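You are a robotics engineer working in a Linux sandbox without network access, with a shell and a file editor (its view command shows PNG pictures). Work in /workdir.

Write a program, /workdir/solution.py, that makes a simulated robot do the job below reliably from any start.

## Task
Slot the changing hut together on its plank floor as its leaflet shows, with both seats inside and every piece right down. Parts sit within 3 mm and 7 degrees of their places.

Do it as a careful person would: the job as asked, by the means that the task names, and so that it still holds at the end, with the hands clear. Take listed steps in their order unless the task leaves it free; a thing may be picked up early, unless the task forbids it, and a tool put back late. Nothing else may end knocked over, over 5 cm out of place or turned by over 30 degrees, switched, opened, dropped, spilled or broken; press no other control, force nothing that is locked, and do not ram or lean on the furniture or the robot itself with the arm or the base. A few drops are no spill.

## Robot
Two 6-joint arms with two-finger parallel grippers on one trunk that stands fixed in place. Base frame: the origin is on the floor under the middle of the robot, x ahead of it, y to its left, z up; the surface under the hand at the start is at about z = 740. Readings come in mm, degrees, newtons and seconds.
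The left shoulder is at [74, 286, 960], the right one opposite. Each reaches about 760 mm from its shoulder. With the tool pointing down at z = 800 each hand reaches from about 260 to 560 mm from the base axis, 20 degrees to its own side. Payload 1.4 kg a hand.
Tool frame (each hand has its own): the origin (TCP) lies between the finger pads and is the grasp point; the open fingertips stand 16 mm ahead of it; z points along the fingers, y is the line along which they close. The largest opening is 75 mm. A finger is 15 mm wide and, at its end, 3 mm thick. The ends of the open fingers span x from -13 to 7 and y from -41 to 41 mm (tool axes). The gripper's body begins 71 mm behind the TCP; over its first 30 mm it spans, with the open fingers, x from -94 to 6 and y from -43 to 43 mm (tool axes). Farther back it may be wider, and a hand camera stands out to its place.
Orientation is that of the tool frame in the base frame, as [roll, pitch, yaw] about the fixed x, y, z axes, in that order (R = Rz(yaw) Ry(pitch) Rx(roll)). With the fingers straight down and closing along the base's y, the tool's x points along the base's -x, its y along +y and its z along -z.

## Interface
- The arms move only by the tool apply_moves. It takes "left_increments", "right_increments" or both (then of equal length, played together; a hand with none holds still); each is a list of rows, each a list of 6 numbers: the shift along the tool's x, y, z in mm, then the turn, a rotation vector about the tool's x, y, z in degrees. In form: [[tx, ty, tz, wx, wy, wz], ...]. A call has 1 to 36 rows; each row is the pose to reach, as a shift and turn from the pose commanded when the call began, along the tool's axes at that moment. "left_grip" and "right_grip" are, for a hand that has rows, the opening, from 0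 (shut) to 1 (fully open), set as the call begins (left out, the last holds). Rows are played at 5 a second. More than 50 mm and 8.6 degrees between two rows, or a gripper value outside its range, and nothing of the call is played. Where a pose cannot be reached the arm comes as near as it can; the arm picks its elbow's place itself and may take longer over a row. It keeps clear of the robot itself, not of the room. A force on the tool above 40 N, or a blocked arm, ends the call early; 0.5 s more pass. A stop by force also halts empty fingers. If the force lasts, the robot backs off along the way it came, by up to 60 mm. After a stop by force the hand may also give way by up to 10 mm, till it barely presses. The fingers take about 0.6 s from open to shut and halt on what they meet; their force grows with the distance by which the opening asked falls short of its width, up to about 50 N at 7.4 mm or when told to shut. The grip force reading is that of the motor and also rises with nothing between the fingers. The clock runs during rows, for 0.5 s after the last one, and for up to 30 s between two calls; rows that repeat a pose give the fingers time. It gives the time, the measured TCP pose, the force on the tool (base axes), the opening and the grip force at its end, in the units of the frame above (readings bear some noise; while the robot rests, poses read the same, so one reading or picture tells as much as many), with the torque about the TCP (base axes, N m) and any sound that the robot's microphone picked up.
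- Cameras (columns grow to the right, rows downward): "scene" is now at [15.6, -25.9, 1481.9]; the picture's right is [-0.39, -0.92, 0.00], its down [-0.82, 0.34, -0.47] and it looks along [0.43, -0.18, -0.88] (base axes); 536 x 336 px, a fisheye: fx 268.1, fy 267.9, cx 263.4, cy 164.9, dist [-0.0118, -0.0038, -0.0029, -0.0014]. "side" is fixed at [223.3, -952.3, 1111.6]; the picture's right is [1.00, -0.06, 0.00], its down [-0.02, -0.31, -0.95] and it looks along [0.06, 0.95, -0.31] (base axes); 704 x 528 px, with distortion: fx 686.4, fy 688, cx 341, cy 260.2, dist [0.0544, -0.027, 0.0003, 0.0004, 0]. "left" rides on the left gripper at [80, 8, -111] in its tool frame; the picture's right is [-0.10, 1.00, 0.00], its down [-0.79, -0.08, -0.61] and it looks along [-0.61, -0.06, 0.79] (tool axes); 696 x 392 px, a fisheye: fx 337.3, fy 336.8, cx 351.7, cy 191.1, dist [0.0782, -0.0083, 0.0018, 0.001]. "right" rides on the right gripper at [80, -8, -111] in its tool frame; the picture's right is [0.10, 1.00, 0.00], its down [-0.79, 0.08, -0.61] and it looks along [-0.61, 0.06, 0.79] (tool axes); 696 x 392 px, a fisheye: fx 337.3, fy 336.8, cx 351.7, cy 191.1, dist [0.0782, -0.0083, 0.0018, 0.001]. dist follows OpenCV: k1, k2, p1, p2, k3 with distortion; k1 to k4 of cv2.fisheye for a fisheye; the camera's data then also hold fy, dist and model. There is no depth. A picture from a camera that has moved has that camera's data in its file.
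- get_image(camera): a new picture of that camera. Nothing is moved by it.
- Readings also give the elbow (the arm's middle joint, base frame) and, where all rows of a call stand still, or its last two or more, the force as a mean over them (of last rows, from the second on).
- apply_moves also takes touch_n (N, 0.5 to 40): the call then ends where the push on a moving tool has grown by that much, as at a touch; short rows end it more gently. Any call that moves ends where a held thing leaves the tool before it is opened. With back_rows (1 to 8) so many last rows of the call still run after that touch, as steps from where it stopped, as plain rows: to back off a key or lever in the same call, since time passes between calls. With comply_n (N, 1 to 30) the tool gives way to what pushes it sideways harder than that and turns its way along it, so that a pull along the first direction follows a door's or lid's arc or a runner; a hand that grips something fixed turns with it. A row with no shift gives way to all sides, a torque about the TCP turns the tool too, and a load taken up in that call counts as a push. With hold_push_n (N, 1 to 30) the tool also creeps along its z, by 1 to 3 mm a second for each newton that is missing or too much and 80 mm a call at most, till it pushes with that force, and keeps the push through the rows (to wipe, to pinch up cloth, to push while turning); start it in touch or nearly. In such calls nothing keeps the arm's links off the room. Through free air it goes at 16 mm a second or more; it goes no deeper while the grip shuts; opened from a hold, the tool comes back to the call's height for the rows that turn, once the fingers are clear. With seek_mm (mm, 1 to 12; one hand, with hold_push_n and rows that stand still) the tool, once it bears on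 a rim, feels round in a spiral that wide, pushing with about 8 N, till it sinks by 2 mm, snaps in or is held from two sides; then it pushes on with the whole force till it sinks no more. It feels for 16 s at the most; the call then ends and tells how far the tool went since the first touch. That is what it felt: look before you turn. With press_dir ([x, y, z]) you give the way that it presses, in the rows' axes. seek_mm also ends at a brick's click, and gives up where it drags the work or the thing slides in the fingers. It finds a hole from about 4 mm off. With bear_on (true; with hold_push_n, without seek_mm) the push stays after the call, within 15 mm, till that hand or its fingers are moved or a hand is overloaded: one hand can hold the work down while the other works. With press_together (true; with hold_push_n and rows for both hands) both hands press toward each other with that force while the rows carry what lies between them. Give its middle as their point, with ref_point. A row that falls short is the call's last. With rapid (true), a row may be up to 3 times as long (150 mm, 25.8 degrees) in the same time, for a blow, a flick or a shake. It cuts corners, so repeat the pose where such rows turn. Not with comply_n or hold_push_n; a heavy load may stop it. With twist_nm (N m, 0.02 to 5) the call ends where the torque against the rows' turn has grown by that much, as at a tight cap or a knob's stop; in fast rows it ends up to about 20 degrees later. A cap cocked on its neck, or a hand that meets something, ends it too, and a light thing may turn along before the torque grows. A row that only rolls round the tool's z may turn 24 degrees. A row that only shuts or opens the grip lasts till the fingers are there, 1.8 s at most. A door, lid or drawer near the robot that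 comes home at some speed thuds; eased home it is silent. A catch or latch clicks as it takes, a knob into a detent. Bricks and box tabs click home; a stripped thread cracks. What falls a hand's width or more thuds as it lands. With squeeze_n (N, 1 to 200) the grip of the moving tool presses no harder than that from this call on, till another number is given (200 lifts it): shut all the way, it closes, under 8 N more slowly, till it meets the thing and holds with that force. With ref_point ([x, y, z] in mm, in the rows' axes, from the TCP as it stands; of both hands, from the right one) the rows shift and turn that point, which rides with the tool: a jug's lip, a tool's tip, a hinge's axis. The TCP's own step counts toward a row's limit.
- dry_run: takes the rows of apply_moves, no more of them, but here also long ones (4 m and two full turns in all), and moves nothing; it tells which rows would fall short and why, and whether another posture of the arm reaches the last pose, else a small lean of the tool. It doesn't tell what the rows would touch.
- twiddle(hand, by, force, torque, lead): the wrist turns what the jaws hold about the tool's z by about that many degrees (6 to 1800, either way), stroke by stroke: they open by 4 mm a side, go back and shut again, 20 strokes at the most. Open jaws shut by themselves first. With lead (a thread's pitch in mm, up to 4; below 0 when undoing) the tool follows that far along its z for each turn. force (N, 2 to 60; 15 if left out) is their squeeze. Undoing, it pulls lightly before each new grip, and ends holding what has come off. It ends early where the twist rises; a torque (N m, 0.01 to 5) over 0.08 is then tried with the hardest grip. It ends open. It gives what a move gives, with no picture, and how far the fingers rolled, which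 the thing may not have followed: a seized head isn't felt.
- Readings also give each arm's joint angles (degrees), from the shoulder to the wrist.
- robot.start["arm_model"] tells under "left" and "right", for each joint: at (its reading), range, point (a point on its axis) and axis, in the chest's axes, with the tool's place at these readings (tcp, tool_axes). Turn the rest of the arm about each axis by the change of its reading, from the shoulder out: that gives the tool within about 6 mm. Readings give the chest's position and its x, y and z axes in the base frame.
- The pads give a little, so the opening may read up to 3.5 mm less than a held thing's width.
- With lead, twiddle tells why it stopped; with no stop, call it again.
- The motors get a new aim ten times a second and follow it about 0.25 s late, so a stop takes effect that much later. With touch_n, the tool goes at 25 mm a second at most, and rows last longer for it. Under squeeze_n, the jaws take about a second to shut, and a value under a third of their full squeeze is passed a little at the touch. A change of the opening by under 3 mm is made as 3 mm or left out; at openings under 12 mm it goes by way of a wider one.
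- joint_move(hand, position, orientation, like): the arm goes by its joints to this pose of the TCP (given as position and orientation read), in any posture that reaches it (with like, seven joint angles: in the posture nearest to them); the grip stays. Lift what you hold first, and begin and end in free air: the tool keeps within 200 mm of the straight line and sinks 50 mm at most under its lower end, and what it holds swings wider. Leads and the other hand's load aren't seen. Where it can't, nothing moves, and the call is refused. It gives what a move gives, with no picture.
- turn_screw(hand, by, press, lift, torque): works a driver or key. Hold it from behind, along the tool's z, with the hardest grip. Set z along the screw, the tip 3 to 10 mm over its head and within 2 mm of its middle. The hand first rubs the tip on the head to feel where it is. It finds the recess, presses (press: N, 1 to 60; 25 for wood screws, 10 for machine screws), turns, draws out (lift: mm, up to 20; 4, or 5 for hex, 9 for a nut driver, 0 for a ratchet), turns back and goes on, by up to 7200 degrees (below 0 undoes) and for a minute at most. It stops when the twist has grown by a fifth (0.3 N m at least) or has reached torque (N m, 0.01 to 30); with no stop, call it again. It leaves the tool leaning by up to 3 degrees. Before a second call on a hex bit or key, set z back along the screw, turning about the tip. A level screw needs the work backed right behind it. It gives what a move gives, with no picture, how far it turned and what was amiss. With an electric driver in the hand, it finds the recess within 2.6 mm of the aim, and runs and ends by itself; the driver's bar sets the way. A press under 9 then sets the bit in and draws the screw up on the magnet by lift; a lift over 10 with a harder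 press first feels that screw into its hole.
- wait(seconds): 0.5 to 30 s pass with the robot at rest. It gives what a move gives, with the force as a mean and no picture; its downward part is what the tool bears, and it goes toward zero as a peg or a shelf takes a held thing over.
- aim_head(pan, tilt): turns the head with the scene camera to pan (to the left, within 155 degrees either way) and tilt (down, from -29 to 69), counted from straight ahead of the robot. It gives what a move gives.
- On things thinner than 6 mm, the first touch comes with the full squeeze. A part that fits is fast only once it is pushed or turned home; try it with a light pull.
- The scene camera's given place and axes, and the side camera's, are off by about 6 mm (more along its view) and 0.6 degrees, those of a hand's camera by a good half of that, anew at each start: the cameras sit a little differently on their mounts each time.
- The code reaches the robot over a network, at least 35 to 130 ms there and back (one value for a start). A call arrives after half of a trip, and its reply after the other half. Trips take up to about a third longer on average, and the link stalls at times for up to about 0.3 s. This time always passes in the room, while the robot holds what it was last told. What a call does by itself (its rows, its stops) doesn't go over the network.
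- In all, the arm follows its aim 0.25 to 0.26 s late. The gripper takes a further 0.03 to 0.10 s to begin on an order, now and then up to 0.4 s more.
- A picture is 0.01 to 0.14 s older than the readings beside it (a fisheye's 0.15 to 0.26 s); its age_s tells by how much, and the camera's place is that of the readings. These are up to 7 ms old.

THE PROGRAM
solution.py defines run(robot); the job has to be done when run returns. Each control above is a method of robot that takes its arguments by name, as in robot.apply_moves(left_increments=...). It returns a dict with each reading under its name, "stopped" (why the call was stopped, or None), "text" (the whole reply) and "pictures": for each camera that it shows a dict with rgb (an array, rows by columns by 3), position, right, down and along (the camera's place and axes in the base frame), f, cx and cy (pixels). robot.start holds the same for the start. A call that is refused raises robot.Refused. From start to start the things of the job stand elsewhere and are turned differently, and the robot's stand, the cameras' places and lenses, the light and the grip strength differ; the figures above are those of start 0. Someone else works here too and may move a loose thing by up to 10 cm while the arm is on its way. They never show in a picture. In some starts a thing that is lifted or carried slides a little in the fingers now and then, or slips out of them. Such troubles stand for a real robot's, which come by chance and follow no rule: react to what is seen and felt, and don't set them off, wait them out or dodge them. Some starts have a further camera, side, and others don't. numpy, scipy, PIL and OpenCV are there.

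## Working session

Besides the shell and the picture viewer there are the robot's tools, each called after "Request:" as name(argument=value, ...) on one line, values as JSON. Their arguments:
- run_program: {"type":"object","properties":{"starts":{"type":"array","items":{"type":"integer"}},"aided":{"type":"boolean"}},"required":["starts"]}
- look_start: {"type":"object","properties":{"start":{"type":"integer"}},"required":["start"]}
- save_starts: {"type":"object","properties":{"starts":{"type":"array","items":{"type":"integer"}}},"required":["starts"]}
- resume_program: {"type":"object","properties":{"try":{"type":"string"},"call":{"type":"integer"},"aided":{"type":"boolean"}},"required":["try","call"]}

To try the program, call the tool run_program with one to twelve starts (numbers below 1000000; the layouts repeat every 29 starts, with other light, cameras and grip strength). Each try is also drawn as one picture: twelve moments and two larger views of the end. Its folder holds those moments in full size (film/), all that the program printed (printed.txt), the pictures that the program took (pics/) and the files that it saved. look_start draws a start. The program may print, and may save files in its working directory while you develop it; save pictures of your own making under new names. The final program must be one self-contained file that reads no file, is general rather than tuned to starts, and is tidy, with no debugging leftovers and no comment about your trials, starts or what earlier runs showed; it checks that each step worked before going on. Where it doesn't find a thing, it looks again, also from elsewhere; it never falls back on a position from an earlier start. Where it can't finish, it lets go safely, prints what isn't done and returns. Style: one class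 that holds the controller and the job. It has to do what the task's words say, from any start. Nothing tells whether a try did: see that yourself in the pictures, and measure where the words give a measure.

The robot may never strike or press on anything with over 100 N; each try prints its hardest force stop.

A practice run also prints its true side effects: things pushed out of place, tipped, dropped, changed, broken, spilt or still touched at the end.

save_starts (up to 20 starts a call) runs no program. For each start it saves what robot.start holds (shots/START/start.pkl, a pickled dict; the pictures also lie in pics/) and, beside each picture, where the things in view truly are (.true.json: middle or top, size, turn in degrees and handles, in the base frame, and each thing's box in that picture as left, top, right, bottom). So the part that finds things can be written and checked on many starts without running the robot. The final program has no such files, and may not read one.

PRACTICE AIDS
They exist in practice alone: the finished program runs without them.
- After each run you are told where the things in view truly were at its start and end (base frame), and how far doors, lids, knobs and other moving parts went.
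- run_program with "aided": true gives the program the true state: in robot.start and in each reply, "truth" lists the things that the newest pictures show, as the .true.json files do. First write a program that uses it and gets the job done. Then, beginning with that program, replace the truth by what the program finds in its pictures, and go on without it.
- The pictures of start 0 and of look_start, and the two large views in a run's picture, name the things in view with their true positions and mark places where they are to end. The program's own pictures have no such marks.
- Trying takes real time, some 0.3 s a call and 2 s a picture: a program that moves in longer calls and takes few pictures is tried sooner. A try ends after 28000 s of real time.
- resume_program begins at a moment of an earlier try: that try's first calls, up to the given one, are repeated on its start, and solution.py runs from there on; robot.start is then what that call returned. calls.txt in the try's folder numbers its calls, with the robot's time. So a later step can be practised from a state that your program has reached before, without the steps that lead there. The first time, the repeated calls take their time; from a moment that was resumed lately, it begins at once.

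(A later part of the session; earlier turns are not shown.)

```bash
cd /workdir; wc -l dev/src/*; cat dev/src/00_head.py dev/src/05_kit.py dev/src/07_pieces.py
```

```text
  116 dev/src/00_head.py
  209 dev/src/05_kit.py
   80 dev/src/07_pieces.py
  293 dev/src/10_job.py
  195 dev/src/15_arms.py
  212 dev/src/17_plan.py
  244 dev/src/20_vision.py
  217 dev/src/25_seeing.py
    3 dev/src/90_run.py
 1569 total
"""Slots the changing hut together on its plank floor.

The program carries a drawing of the kit. It renders that drawing for a camera
and fits the edges to the picture, which gives the true place of the hand and of
each piece. Lengths are in mm and angles in degrees. Poses are 4 x 4 matrices in
the work board's frame (origin in the middle of the plank floor's top as it lies at
first, x to its back, z up) unless they are called readings, which are in the
robot's base frame.
"""
from contextlib import contextmanager, suppress
from itertools import product
from types import SimpleNamespace as Record

import cv2
import numpy as np
from scipy.spatial import ConvexHull
from scipy.spatial.distance import cdist
from scipy.spatial.transform import Rotation

inv = np.linalg.inv
norm = np.linalg.norm

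JOINTS = [0, 1, 3, 4, 5, 6]                         # the readings that belong to real joints
FRICTION = np.array([.45, .33, .9, .75, .8, .74])   # how far each joint trails its command
DRAG = np.array([0, .115, 0, .3, 0, 0])             # and how much further for each unit of its load
NEUTRAL = np.array([20., 20, 95, 60, 90, 0])
PARKED = np.array([-35., -15, 105, 65, 90, 0])
SAME = np.eye(4)
LIFT = 28                                           # how far a piece is lifted before it is carried
EASY_REACH = 575                                    # how far ahead a hand can hold a wall without leaning
Trouble = RuntimeError                              # a step did not work, and has to be tried again


# ------------------------------------------------------------------- poses

def frame(at=(0, 0, 0), turn=(0, 0, 0)):
    """The pose with this origin and this rotation vector."""
    pose = np.eye(4)
    pose[:3, :3] = cv2.Rodrigues(np.radians(np.asarray(turn, float)))[0]
    pose[:3, 3] = at
    return pose


def six(pose):
    """A pose as its origin and rotation vector."""
    return np.concatenate([pose[:3, 3], np.degrees(cv2.Rodrigues(pose[:3, :3])[0][:, 0])])


def difference(pose, other):
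    """The shift and turn that lead from one pose to the other, along the board's axes."""
    step = six(other @ inv(pose))
    step[:3] = other[:3, 3] - pose[:3, 3]
    return step


def displaced(pose, step):
    """The pose after a shift and turn along the board's axes."""
    return frame(pose[:3, 3] + step[:3], step[3:]) @ frame(-pose[:3, 3]) @ pose


def nudged(pose, step):
    """The pose after a shift and turn along its own axes."""
    return pose @ frame(step[:3], step[3:])


def raised(pose, height):
    return frame((0, 0, height)) @ pose


def withdrawn(tool):
    return tool @ frame((0, 0, -60))


def apply(pose, points):
    return np.asarray(points) @ pose[:3, :3].T + pose[:3, 3]


def flat(x, y, z, yaw=0):
    return frame((x, y, z), (0, 0, yaw))


def between(path, marks, places):
    """The rows of a path, which lie at these marks, interpolated at other places."""
    return np.stack([np.interp(places, marks, column) for column in np.transpose(path)], 1)


def cross(a, b):
    return a[..., [1, 2, 0]] * b[..., [2, 0, 1]] - a[..., [2, 0, 1]] * b[..., [1, 2, 0]]


def twists(axes, points, at):
    """The shift and turn at a place for one degree about each axis, as columns."""
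    return np.vstack([np.radians(cross(axes, at - points)).T, axes.T])


def hand_pose(at, yaw=0, pitch=0, roll=0):
    """A tool pointing down, then rolled, pitched forward and yawed."""
    return frame(at, (0, 0, yaw)) @ frame(turn=(0, -pitch, 0)) @ frame(turn=(roll, 0, 0)) @ frame(turn=(0, 180, 0))


def project(lens, points):
    """Pixels of points that are given in a fisheye camera's frame."""
    radius = np.hypot(points[..., 0], points[..., 1]) + 1e-9
    angle = np.arctan2(radius, points[..., 2])
    scale = angle * np.polyval(lens.poly, np.minimum(angle, 1.4) ** 2) / radius
    return points[..., :2] * scale[..., None] * lens.focal + lens.centre


def unproject(lens, pixels):
    """Rays with z = 1 through pixels of a fisheye camera."""
    plane = (np.asarray(pixels, float) - lens.centre) / lens.focal
    radius = norm(plane, axis=-1) + 1e-9
    angles = np.linspace(0, 1.4, 3000)
    angle = np.interp(radius, angles * np.polyval(lens.poly, angles ** 2), angles)
    return np.concatenate([plane * (np.tan(angle) / radius)[..., None], np.ones_like(radius)[..., None]], -1)


# ------------------------------------------------------------------ shapes

WOOD, PLANK, SEAM, TABLE = (210, 170, 110), (215, 180, 115), (165, 130, 80), (205, 160, 105)
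GREY, CREAM, WHITE, BLACK = (190, 193, 188), (220, 208, 182), (228, 222, 215), (42, 42, 42)
TEAL, YELLOW, NAVY, GREEN = (45, 145, 128), (245, 180, 30), (28, 38, 50), (45, 110, 40)
PINK, PURPLE, RED, ORANGE = (215, 95, 135), (130, 70, 170), (195, 38, 32), (240, 115, 40)
SLOT_WALL, SLOT_BED = (60, 42, 22), (110, 88, 55)
PALETTE = [WOOD, TABLE, GREY, CREAM, BLACK, TEAL, YELLOW, GREEN, PINK, PURPLE, RED, ORANGE]

GROUND = [(-900, 900, -1200, 1200, -90, -22, TABLE), (-180, 140, -360, 360, -22, -16, GREY),
          (-150, 120, 145, 335, -16, -2, WOOD), (55, 128, -340, -150, -16, -2, WOOD)]
BEAM = (-80, 161, -435, 435, 790, 860)              # the robot's shoulder beam, shoulders and mast, in its base frame
TRUNK = [BEAM, (20, 105, 255, 345, 860, 1000), (20, 105, -345, -255, 860, 1000), (-120, 15, -75, 75, 860, 1600)]


def face(corners, colour, outward):
    """A convex face. With no colour it is an opening in what was drawn before."""
    corners = np.array(corners, float)
    normal = np.cross(corners, np.roll(corners, -1, 0)).sum(0)
    if norm(normal) < 1e-6:
        return []
    if normal @ outward < 0:
        corners, normal = corners[::-1], -normal
    return [(corners, normal / norm(normal), colour)]


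def tube(ring, other, colour, sign=1):
    """The faces between two convex rings; with sign -1 they are seen from inside."""
    ring, other = np.array(ring, float), np.array(other, float)
    middle = (ring.mean(0) + other.mean(0)) / 2
    quads = [np.array([ring[i - 1], ring[i], other[i], other[i - 1]]) for i in range(len(ring))]
    return [f for quad in quads for f in face(quad, colour, sign * (quad.mean(0) - middle))]


def solid(ring, other, colour):
    along = np.mean(other, 0) - np.mean(ring, 0)
    return tube(ring, other, colour) + face(ring, colour, -along) + face(other, colour, along)


def oblong(x0, x1, y0, y1, z):
    return [(x0, y0, z), (x1, y0, z), (x1, y1, z), (x0, y1, z)]


def box(x0, x1, y0, y1, z0, z1, colour):
    return solid(oblong(x0, x1, y0, y1, z0), oblong(x0, x1, y0, y1, z1), colour)


def circle(x, y, z, radius, count=16):
    return [(x + radius * np.cos(a), y + radius * np.sin(a), z) for a in np.arange(count) * 2 * np.pi / count]


def pit(mouth, throat, depth):
    """A blind hole whose mouth narrows to its throat."""
    bed = np.array(throat) * (1, 1, 0) + (0, 0, mouth[0][2] - depth)
    return (face(mouth, None, (0, 0, 1)) + tube(mouth, throat, WOOD, -1) + tube(throat, bed, SLOT_WALL, -1)
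            + face(bed, SLOT_BED, (0, 0, 1)))


def slot(x, y, z, size_x, size_y, lead=1.2, depth=11):
    a, b = size_x / 2, size_y / 2
    return pit(oblong(x - a - lead, x + a + lead, y - b - lead, y + b + lead, z),
               oblong(x - a, x + a, y - b, y + b, z - 2), depth)


def round_hole(x, y, z, radius, depth):
    return pit(circle(x, y, z, radius + 1.2), circle(x, y, z - 2, radius), depth)


def plate(bottom, top, colours, rim, stripe=1000):
    """A 3 mm plate in the x-z plane, from the right halves of its lower and upper outline."""
    bottom, top = (np.array([(-x, z) for x, z in half[::-1]] + half, float) for half in (bottom, top))
    cuts = [x for x in (np.arange(-9, 9) + .5) * stripe if abs(x) < top[-1, 0]]
    cuts = np.unique(np.round(np.r_[bottom[:, 0], top[:, 0], cuts], 3))
    faces = []
    for a, b in zip(cuts, cuts[1:]):
        corners = [(x, np.interp(x + inward, *line.T)) for x, inward, line in
                   ((a, 1e-4, bottom), (b, -1e-4, bottom), (b, -1e-4, top), (a, 1e-4, top))]
        colour = colours[round((a + b) / 2 / stripe) % len(colours)]
        for side in (-1, 1):
            faces += face([(x, 1.5 * side, z) for x, z in corners], colour, (0, side, 0))
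    outline = np.vstack([bottom, top[::-1]])
    for (x0, z0), (x1, z1) in zip(outline, np.roll(outline, -1, 0)):
        faces += face([(x0, -1.5, z0), (x1, -1.5, z1), (x1, 1.5, z1), (x0, 1.5, z0)], rim, (z1 - z0, 0, x0 - x1))
    return faces


def painted(corners, colour, layer):
    """A patch of paint on both sides of a plate; corners are (x, z, ...)."""
    return [f for side in (-1, 1)
            for f in face([(c[0], side * (1.5 + .02 * layer), c[1]) for c in corners], colour, (0, side, 0))]


def porthole(z, radius, ring):
    return painted(circle(0, z, 0, ring), CREAM, 1) + painted(circle(0, z, 0, radius), NAVY, 2)


def tab(half, width):
    return [(half - 2, -10), (half, -7), (half, 0), (width, 0)]


def gable_faces():
    top = [(0, 108), (36, 83.1), (38.2, 72), (38.2, 38), (41.8, 38), (41.8, 72), (44, 77.5), (52, 72)]
    return plate(tab(25, 52), top, (CREAM, TEAL), CREAM, 10.4) + porthole(70, 8.2, 11)


def wall_faces(colours, doorway):
    notch = [(-4.5, 0), (-1.9, 7), (-1.9, 38), (1.9, 38), (1.9, 7), (4.5, 0)]
    bottom = notch[3:] + doorway + [(70 + x, z) for x, z in notch] + [(83, 0)]
    return plate(bottom, [(83, 76)], colours, CREAM, 10.4)


def door_faces(colour):
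    return (plate(tab(11, 16), [(16, 56)], (colour,), CREAM) + porthole(42, 6, 8)
            + painted(oblong(-12, 12, 4, 25.5, 0), CREAM, 1) + painted(oblong(-11.2, 11.2, 4.8, 24.7, 0), colour, 2))


def fence_faces():
    top = [(x + dx, z) for x in (0, 12, 24) for dx, z in ((-4, 19), (-4, 28), (0, 34), (4, 28), (4, 19))]
    return plate(tab(18, 28), top[2:-1], (CREAM,), CREAM)


def seat_faces():
    return box(-18, 18, -8, 8, 0, 24, WOOD) + box(-23, 23, -10, 10, 24, 28, ORANGE)


def roof_faces():
    faces = box(-75, 75, -7, 7, 45, 61, WHITE) + round_hole(0, 0, 61, 3.3, 14)
    for side in (-1, 1):
        section = [(0, 42.5), (side * 61.3, 0), (side * 63, 2.5), (0, 46.1)]
        faces += solid([(-88, y, z) for y, z in section], [(88, y, z) for y, z in section], RED)
        end = [(0, 42.5), (-26, 24.5), (26, 24.5)]
        faces += solid([(side * 73, y, z) for y, z in end], [(side * 76, y, z) for y, z in end], RED)
    return faces


def flag_faces():
    pennant = [(3, 44), (30, 53), (3, 62)]
    return (solid(circle(0, 0, 0, 3, 10), circle(0, 0, 62, 3, 10), WOOD)
            + solid([(x, -.5, z) for x, z in pennant], [(x, .5, z) for x, z in pennant], GREEN))


def floor_faces():
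    faces = box(-95, 95, -110, 110, -16, 0, PLANK)
    for x in range(-84, 85, 12):
        faces += face(oblong(x - .3, x + .3, -110, 110, .02), SEAM, (0, 0, 1))
    for side in (-1, 1):
        faces += (slot(30, 70 * side, 0, 50.6, 3.6) + slot(-31, 53 * side, 0, 22.6, 3.6)
                  + slot(-83, 72 * side, 0, 3.6, 36.6) + slot(50, 35 * side, 0, 16.6, 36.6))
    return faces + slot(30, 0, 0, 50.6, 3.6)


def board_faces():
    """The work board with its two racks."""
    slots = ([(60, y, 50.6, 3.6) for y in (170, 220, 270)] + [(-55, y, 22.6, 3.6) for y in (170, 220)]
             + [(-135, y, 3.6, 36.6) for y in (180, 270)] + [(x, -245, 3.6, 167) for x in (68, 115)])
    return ([f for *extent, colour in GROUND[1:] for f in box(*extent, colour)]
            + [f for x, y, *size in slots for f in slot(x, y, -2, *size)] + round_hole(-55, 290, -2, 3.3, 13))


def finger_faces(side):
    """One finger in the tool's frame, with its pad at y = 0."""
    sections = [(16, -6, 0, 3), (8, -14, 0, 3.8), (-14, -36, 1.5, 8.5), (-47, -90, 5, 23), (-61, -94, 4, 24.5)]
    rings = [oblong(back, 6, side * inner, side * outer, z) for z, back, inner, outer in sections]
    return [f for a, b in zip(rings, rings[1:]) for f in solid(a, b, BLACK)]


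def palm_blocks():
    """The gripper's body, the wrist and the hand camera in the tool's frame."""
    return [box(-94, 6, -52, 52, -90, -61, BLACK), box(-74, -14, -30, 30, -205, -90, BLACK),
            box(-14, 76, -10, 10, -128, -120, BLACK), box(74, 104, -22, 22, -138, -104, BLACK)]


def hull(points):
    """The planes of the convex hull of points."""
    return np.unique(ConvexHull(np.reshape(points, (-1, 3))).equations.round(4), axis=0)


def block(x0, x1, y0, y1, z0, z1):
    return hull(list(product((x0, x1), (y0, y1), (z0, z1))))


def skin(faces, spacing):
    """Points all over the faces."""
    points = []
    for corners, _, _ in faces:
        for triangle in (corners[[0, i - 1, i]] for i in range(2, len(corners))):
            count = int(2 * np.ptp(triangle, axis=0).max() / spacing) + 1
            a, b = np.tril_indices(count + 1)
            points.append(np.stack([count - a, a - b, b], 1) @ triangle / count)
    points = np.vstack(points)
    points = points[np.argsort(-norm(points - points.mean(0), axis=1))]
    return points[np.unique(np.floor(points / spacing), axis=0, return_index=True)[1]]


def shape(faces):
    """Faces packed for drawing."""
    rims = [(c[:, None] + (np.roll(c, -1, 0) - c)[:, None] * np.arange(4)[:, None] / 4).reshape(-1, 3)
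            for c, _, _ in faces]
    return Record(rims=np.vstack(rims), starts=np.cumsum([0] + [len(r) for r in rims]),
                  normals=np.array([n for _, n, _ in faces]), opening=[c is None for _, _, c in faces],
                  colours=np.array([c or BLACK for _, _, c in faces], float), planes=hull(np.vstack(rims)))


def body(mesh, pose, weight=0., masks=False):
    """A thing in the drawing. Its edges count with weight; one that masks hides the edges near its outline."""
    return Record(shape=mesh, pose=pose, weight=weight, masks=masks, score=0, count=0)


# ------------------------------------------------------------------ pieces

def grips_at(spots, width, best_pitch):
    """Ways to hold a piece across its y at these (x, z, cost), from either end and at many pitches."""
    return [Record(pose=hand_pose((x, 0, z), yaw, pitch), width=width, cost=cost + abs(pitch - best_pitch) / 15)
            for (x, z, cost), yaw, pitch in product(spots, (0, 180), range(-30, 71, 5))]


def seat_grips():
    """A seat is held across its top or, which also serves for a tipped one, by the ends of its top."""
    lengthwise = [Record(pose=hand_pose((0, 0, 26), yaw, pitch) @ frame((0, 0, -back)), width=46,
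                         cost=1 + back / 6 + min(abs(pitch - 10), 45) / 15)
                  for yaw, pitch, back in product((90, -90), range(-115, 116, 5), (6, 11, 15))
                  if back < 15 or abs(pitch) > 55]
    return grips_at([(0, 34, 0), (-14, 34, 1), (14, 34, 1)], 20, 10) + lengthwise


def piece(name, faces, colour, start, goals=(), grips=(), guides=(), **more):
    """A piece of the kit, with the poses in which it is in its place (goals).

    Each of its guides is something that it has to slip into or over: the heights over its place at which it meets
    it and is through, and how far to feel for it along x and y.
    """
    part = body(shape(faces), start)
    vars(part).update(dict(
        name=name, colour=colour, goals=goals, grips=grips, guides=guides, skin=skin(faces, 6), troubles=[],
        seen=start is not None,
        loose=start is None,    # no slot holds it
        lies=[],                # the ways it may rest when loose
        stops=[],               # places where it may wait for the other hand or for a new grip, the better kinds first
        host=None,              # the piece whose top it goes into
        trust=.2,               # the weight of its edges when a hand's place is found
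        away=0,                 # how far in front of its place it is held first
        give=1.5,               # how far it may be tilted as it goes in
        swivel=.4,              # how far it may be turned out of the plane of the pads
        play=False,             # its place does not centre it
        slack=(2.6, 4.5),       # how far beside its place it may end, and how far turned
        leeway=0), **more)      # how far the planning eases its limits for it
    part.feet = part.skin[part.skin[:, 2] < part.skin[:, 2].min() + 1]
    return part


def leaflet_steps():
    """The pieces in the order of the leaflet, with their places in the racks and in the hut."""
    floor = piece("plank floor", floor_faces(), PLANK, SAME, trust=1)
    floor_slot = [(10, 5, 1.5, 3.5)]
    tipped = [frame((0, 0, 8), (turn, 0, 0)) for turn in (85, -85)]
    leaning = [frame((0, 0, abs(lean) / 7), (lean, 0, 0)) for lean in (0, 12, -12)]
    spots = list(product([(-45, 0, 0), (-135, -60, -16), (-135, 60, -16)], range(0, 360, 30)))
    seats = [piece("seat", seat_faces(), ORANGE, None, [flat(50, y, -11, yaw) for yaw in (90, -90)], seat_grips(),
                   [(11, 7.5, 3, 3)], lies=[SAME] + tipped,
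                   stops=[[flat(*at, yaw) @ lie for at, yaw in spots for lie in lies] for lies in (leaning, tipped)])
             for y in (35, -35)]
    gables = [piece("gable", gable_faces(), TEAL, flat(60, 220 + 50 * i, -2), [flat(30, 70 * i, 0)],
                    grips_at([(0, 90, 0), (15, 80, 1), (-15, 80, 1)], 3, 10), floor_slot,
                    stops=[[flat(30, 70 * j, 0) for j in range(i + 1, 2)]]) for i in (-1, 0, 1)]
    along = [(x, z, abs(x) / 25 + (z - 66) / 6) for x in range(-70, 71, 10) for z in (66, 73, 80)]
    walls = [piece(name, wall_faces(colours, doorway), colours[1], flat(rack, -245, -13, 90), [flat(x, 0, 0, 90)],
                   grips_at(along, 3, 10), [(83, 68, 0, 3.5), (38, 30, 12, 0)], give=6)
             for name, colours, doorway, rack, x in (
                 ("plain wall", (CREAM, TEAL), [], 115, 70),
                 ("doorway wall", (WHITE, YELLOW), [(19, 0), (19, 58), (51, 58), (51, 0)], 68, -10))]
    corner = [(0, 46, 0), (-7, 48, .3), (-11, 52, .8), (-12, 57, 1.5), (-16, 55, 2.5)]
    doors = [piece(name, door_faces(colour), colour, flat(-55, rack, -2), [flat(-31, y, 0)], grips_at(corner, 3, 20),
                   floor_slot, away=15, stops=[[flat(-31, -y, 0)]] * (y < 0))
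             for name, colour, rack, y in (("purple door", PURPLE, 220, -53), ("pink door", PINK, 170, 53))]
    fences = [piece("fence", fence_faces(), CREAM, flat(-135, rack, -2, 90), [flat(-83, y, 0, 90)],
                    grips_at([(0, 24, 0)], 3, 10), floor_slot, stops=[[flat(-83, -y, 0, 90)]] * (y < 0))
              for rack, y in ((180, -72), (270, 72))]
    roof = piece("roof", roof_faces(), RED, None, [flat(30, .7, 65.5, yaw) for yaw in (90, -90)],
                 grips_at([(x, 61.5, abs(x) / 20) for x in range(-60, 61, 20)], 14, 10), [(19, 11, 6, 0)],
                 lies=[SAME], trust=1, give=3, play=True, slack=(2, 4.5))
    droop = frame(turn=(0, 3.5, 0))     # the flag rests leaning toward its pennant
    flag = piece("flag", flag_faces(), GREEN, flat(-55, 290, -14.5, 90) @ droop, [flat(30, 0, 114, -90) @ droop],
                 grips_at([(0, 38, 0), (0, 48, 1)], 6, 20), [(13, 6, 3, 3)],
                 host=roof, swivel=2, play=True, slack=(2.6, 3.5),
                 stops=[[flat(-55, 290, -14.5, -90)], [flat(30, 0, 114, turn - 90) for turn in (40, -40, 80, -80)]])
    return [floor] + seats + gables + walls + doors + fences + [roof, flag]
```

```bash
cd /workdir; cat dev/src/10_job.py
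```

```text
class HutBuilder:
    """The controller for both arms, and the job."""

    def __init__(self, robot):
        self.robot = robot
        self.lenses = {}
        self.base = flat(-435, 30, -762)                # the robot's base frame; a guess until the board is found
        self.lost = False                               # the last look did not show the board where it was thought to be
        self.board, self.beam = body(shape(board_faces()), SAME), body(shape(box(*BEAM, BLACK)), self.base, masks=True)
        self.finger = {side: shape(finger_faces(side)) for side in (-1, 1)}
        self.finger_skin = {side: skin(finger_faces(side), 4) for side in (-1, 1)}
        self.palm, self.palm_skin = [shape(faces) for faces in palm_blocks()], skin(sum(palm_blocks(), []), 10)
        self.parts = leaflet_steps()
        self.floor, *self.steps = self.parts
        self.arms = [self.arm_of(name) for name in ("left", "right")]

    # ------------------------------------------------------------- the job

    def build(self):
        """Goes through the leaflet, and again for any piece that a later one has disturbed."""
        try:
            for arm in self.arms:
                self.follow(arm, list(np.linspace(arm.aim, PARKED, 20)), 28)
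            self.get_bearings()
            self.draw_nearer()
            for part in self.steps * 3:
                self.install(part)
        except Trouble as trouble:
            print(f"Stopped: {trouble}.")
        for arm in self.arms:
            with suppress(Trouble):
                self.travel(arm, PARKED)
        undone = [part.name for part in self.steps if not self.sits(part)]
        print(f"Not in place: {', '.join(undone)}." if undone else "The hut is built.")

    def get_bearings(self):
        """Finds the work board, and how each free hand and its camera truly lie."""
        for arm in self.arms:
            self.travel(arm, PARKED)
        self.find_board()
        for arm, side in zip(self.arms, (1, -1)):
            if arm.part:
                continue
            for angles in self.lookouts(arm, np.array([-60, 130 * side, 0]), side * np.array([-20, -50, 0]), (10, 30)):
                self.travel(arm, angles)
                if not arm.mounted:
                    self.find_camera(arm)
                if arm.mounted and self.look([arm])[0].found:
                    break
            else:
                raise Trouble(f"the {arm.name} hand's camera does not show the work board")

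    def draw_nearer(self):
        """If the back wall's rack is out of easy reach, draws the board's end a little nearer by the wall in front."""
        arm, (back, front) = self.arms[1], [part for part in self.steps if part.name.endswith("wall")]
        way = min((inv(self.base) @ back.pose)[0, 3] - EASY_REACH, 50)
        if way < 15:
            return
        self.survey()
        moves = [self.taking(arm, front, front.pose, grip, self.obstacles(front)) for grip in grips_at([(0, 50, 0)], 3, 20)]
        if not any(moves):
            return
        move = min(filter(None, moves), key=lambda move: move.cost)
        with suppress(Trouble):
            self.grasp(move)
            start = aim = arm.tool
            for _ in range(5):
                rest = way + difference(start, arm.tool)[0]
                if rest > 4:
                    aim = frame((-min(rest, 30), 0, 0)) @ aim
                    self.glide(arm, aim)
        if arm.part:
            self.base = self.beam.pose = frame(-difference(start, arm.tool)[:3]) @ self.base
            self.let_go(move)
        front.pose, front.seen = move.source, False
        self.get_bearings()

    def install(self, part):
        """Takes one piece to its place in the hut, unless it sits there, and tries again after any trouble."""
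        move = None
        for _ in range(16):
            try:
                self.survey()
                if not self.holder(part):
                    if self.sits(part):
                        return
                    move = self.plan(part)
                    self.pick(move)
                self.put(move)
            except Trouble as trouble:
                print(f"The {part.name}: {trouble}.")
                part.troubles.append(str(trouble))
                hopeless = part.troubles.count(str(trouble)) >= 4
                if self.lost:
                    with suppress(Trouble):
                        self.get_bearings()
                if move:
                    self.recover(move, hopeless or len(part.troubles) % 2 == 0)
                if hopeless:
                    break
        if self.holder(part):
            self.recover(move, True)
        if not self.sits(part):
            raise Trouble(f"the {part.name} would not go in")

    def holder(self, part):
        return next((arm for arm in self.arms if arm.part is part), None)

    def recover(self, move, put_back):
        """Counts a trouble against the grip, feels whether the piece is still held, and may return it to where it was."""
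        arm, part = move.arm, move.part
        move.grip.cost += 1.5
        with suppress(Trouble):
            if arm.part:
                self.fingers(arm, 0)
                if arm.gap < .8:
                    arm.part, part.seen = None, False
            if arm.part and put_back:
                self.put(Record(arm=arm, part=part, grip=move.grip, goal=move.source))
        with suppress(Trouble):
            if arm.part and put_back:
                self.let_go(move)

    def check_scene(self):
        if self.lost or not self.floor.seen:
            raise Trouble("the work board or the plank floor has moved")

    def grasp(self, move):
        """Looks at the piece from close by and takes hold of it, gently at first."""
        arm, part, grip = move.arm, move.part, move.grip
        self.fingers(arm, self.opening(arm, part, grip, move.postures[0]))
        self.travel(arm, move.postures[2])
        self.look([arm], part, (3, 3, 1.5, 1, 1, 3) if part.loose else (.3, .3, .3, 1.5, part.swivel, part.swivel))
        self.check_scene()
        if part.loose and not part.seen or norm(difference(move.source, part.pose)) > 12:
            raise Trouble("it is no longer where it was seen")
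        try:
            self.reach(arm, part.pose @ move.approach)
            for force in 7, 200:
                self.fingers(arm, 0, squeeze_n=force)
            if not max(.8, grip.width - 4) < arm.gap < grip.width + 2:
                raise Trouble("the fingers missed it")
        except Trouble:
            part.seen = False
            self.let_go(move)
            raise
        arm.part, arm.hold = part, self.squared(inv(arm.tool) @ part.pose, inv(grip.pose))

    def pick(self, move):
        """Takes hold of the piece and lifts it, unless it only has to be set right."""
        self.grasp(move)
        if not self.over(move.part, move.goal):
            self.lift(move.arm, self.lifted(move.part, move.arm.tool))

    @staticmethod
    def squared(hold, planned):
        """How a piece lies in the hand once the pads have pressed it into their middle plane."""
        step = difference(planned, hold)
        return displaced(planned, step * (1, 0, 1, 0, 1, 0))

    def lift(self, arm, goal):
        """Raises the tool from where it truly is to the goal, and wiggles it if its piece sticks."""
        self.relax(arm)
        self.glide(arm, goal)
        for more in 0, 6, 12, 18:
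            if arm.tool[2, 3] > goal[2, 3] - 10:
                return
            self.shake(arm, [arm.aim, self.solve(arm, raised(goal, more), arm.aim)[0]], 2)
        raise Trouble("it sticks")

    @staticmethod
    def over(part, goal):
        """Whether a piece is so near its place that it can be brought there in a straight line."""
        miss = difference(goal, part.pose)
        return norm(miss[:2]) < 25 and norm(miss[3:]) < 15

    @staticmethod
    def miss(part, goal):
        """How far a piece's feet are beside their place, and how far the highest is over it."""
        misses = apply(part.pose, part.feet) - apply(goal, part.feet)
        return Record(beside=norm(misses[:, :2].mean(0)), height=misses[:, 2].max())

    @contextmanager
    def watched(self, move):
        """Has the free hand look on, if there is room for it, and gives the hands whose cameras see the work."""
        watcher, path = self.other(move.arm), self.way_to_watch(move)
        if path is None:
            yield [move.arm]
            return
        try:
            self.fingers(watcher, 75)
            self.follow(watcher, path, 28)
            yield [watcher, move.arm]
        finally:
            self.follow(watcher, path[np.abs(np.array(path) - watcher.aim).max(1).argmin()::-1], 28)

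    def put(self, move):
        """Carries the piece over its place, sinks it home, lets go and looks how it sits."""
        arm, part, goal = move.arm, move.part, move.goal
        final = any(goal is place for place in part.goals)
        if not self.over(part, goal):
            posture = self.solve(arm, goal, NEUTRAL, arm.hold)[0]
            self.travel(arm, self.solve(arm, self.hover(part, goal), posture, arm.hold)[0])
        with self.watched(move) as eyes:
            self.check_hold(eyes, part)
            self.check_scene()
            self.sink(arm, goal, eyes)
            if part.play and final:
                self.centre(arm, goal, eyes)
            self.let_go(move)
            part.loose = bool(part.lies) and not final
            if part.host and final:
                self.look(eyes, part.host, (1, 1, 1, .5, .5, .5))
            self.look(eyes, part, (1, 1, 1.5, 2.5, 2.5, 1 + 2 * part.swivel))
        for guest in self.steps:
            if guest.host is part and self.over(guest, guest.goals[0]):
                guest.seen = False
        if final and not self.sits(part):
            raise Trouble("it does not sit right")

    def check_hold(self, eyes, part, improve=True):
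        """Finds how the piece lies in the fingers."""
        for scale in 1, 3:
            self.look(eyes, part, (3 * scale, .5, 3 * scale, part.swivel, 2.5 * scale, part.swivel), improve)
            if part.seen:
                return

    def sink(self, arm, goal, eyes):
        """Works the held piece through each of its guides, feeling for one that it has missed, and presses it home."""
        part = arm.part

        def work(places, swings):
            path = [arm.aim]
            for x, y, z in places:
                path.append(self.solve(arm, raised(goal @ frame((x, y, 0)), z), path[-1], arm.hold)[0])
            self.shake(arm, path, swings)

        def press(height, swings):
            work([(0, 0, height)], swings)
            self.check_hold(eyes, part, False)
            return self.miss(part, goal)

        miss = self.miss(part, goal)
        for top, through, *sway in part.guides:
            for attempt in range(7):
                if miss.height < through and miss.beside < 6:
                    break
                if miss.height < top + 3:
                    self.lift(arm, raised(arm.tool, top + 5 - miss.height))
                if attempt == 6:
                    self.glide(arm, self.hover(part, goal), arm.hold)
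                    raise Trouble("it does not slip in")
                self.glide(arm, raised(goal, top + 5), arm.hold)
                if attempt:
                    self.check_hold(eyes, part)
                    turns = np.linspace(0, 2 * np.pi, 17)[1:, None] * (1, 2) * (-1) ** attempt
                    work(np.c_[sway * np.sin(turns), np.linspace(top - 1, top - 9, 16)], 12)
                miss = press(through - 10, 2 if attempt else 4)
        for depth in 6, 6, 9, 12:
            tips = apply(arm.tool, [(-6, 0, 16), (6, 0, 16)])[:, 2].min() - self.ground(*arm.tool[:2, 3])
            if min(miss.height, tips) < 1.5:
                break
            before, miss = miss, press(max(miss.height - 30, -depth), 4)
            if before.height - .4 < miss.height < 2.6:
                break

    def centre(self, arm, goal, eyes):
        """Centres a piece that has play in its place, aiming beyond it by some of what the arm has fallen short."""
        part, aim = arm.part, raised(goal, .5)
        for share in 0, .6, .5, .4, .4:
            miss = difference(part.pose, goal)
            if norm(miss[:2]) < 1.2 and abs(miss[5]) < 1.5:
                return
            aim = displaced(aim, share * miss * (1, 1, 0, 0, 0, 1))
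            self.shake(arm, [arm.aim, self.solve(arm, aim, arm.aim, arm.hold)[0]], 2)
            self.check_hold(eyes, part, False)

    def let_go(self, move):
        """Eases the arm, opens the fingers and draws them straight back."""
        arm = move.arm
        self.relax(arm)
        self.fingers(arm, self.opening(arm, move.part, move.grip, arm.angles), squeeze_n=200)
        arm.part = None
        self.glide(arm, withdrawn(arm.tool))

    def sits(self, part):
        """Whether a piece was seen right down in its place. In its slot it may lean by as much as the slot lets it."""
        for goal in part.goals * part.seen:
            miss, turn = self.miss(part, goal), difference(goal, part.pose)[3:]
            if np.less((miss.beside, abs(turn[2]), abs(miss.height), norm(turn[:2])), (*part.slack, 3, 7.5)).all():
                return True
        return False
```

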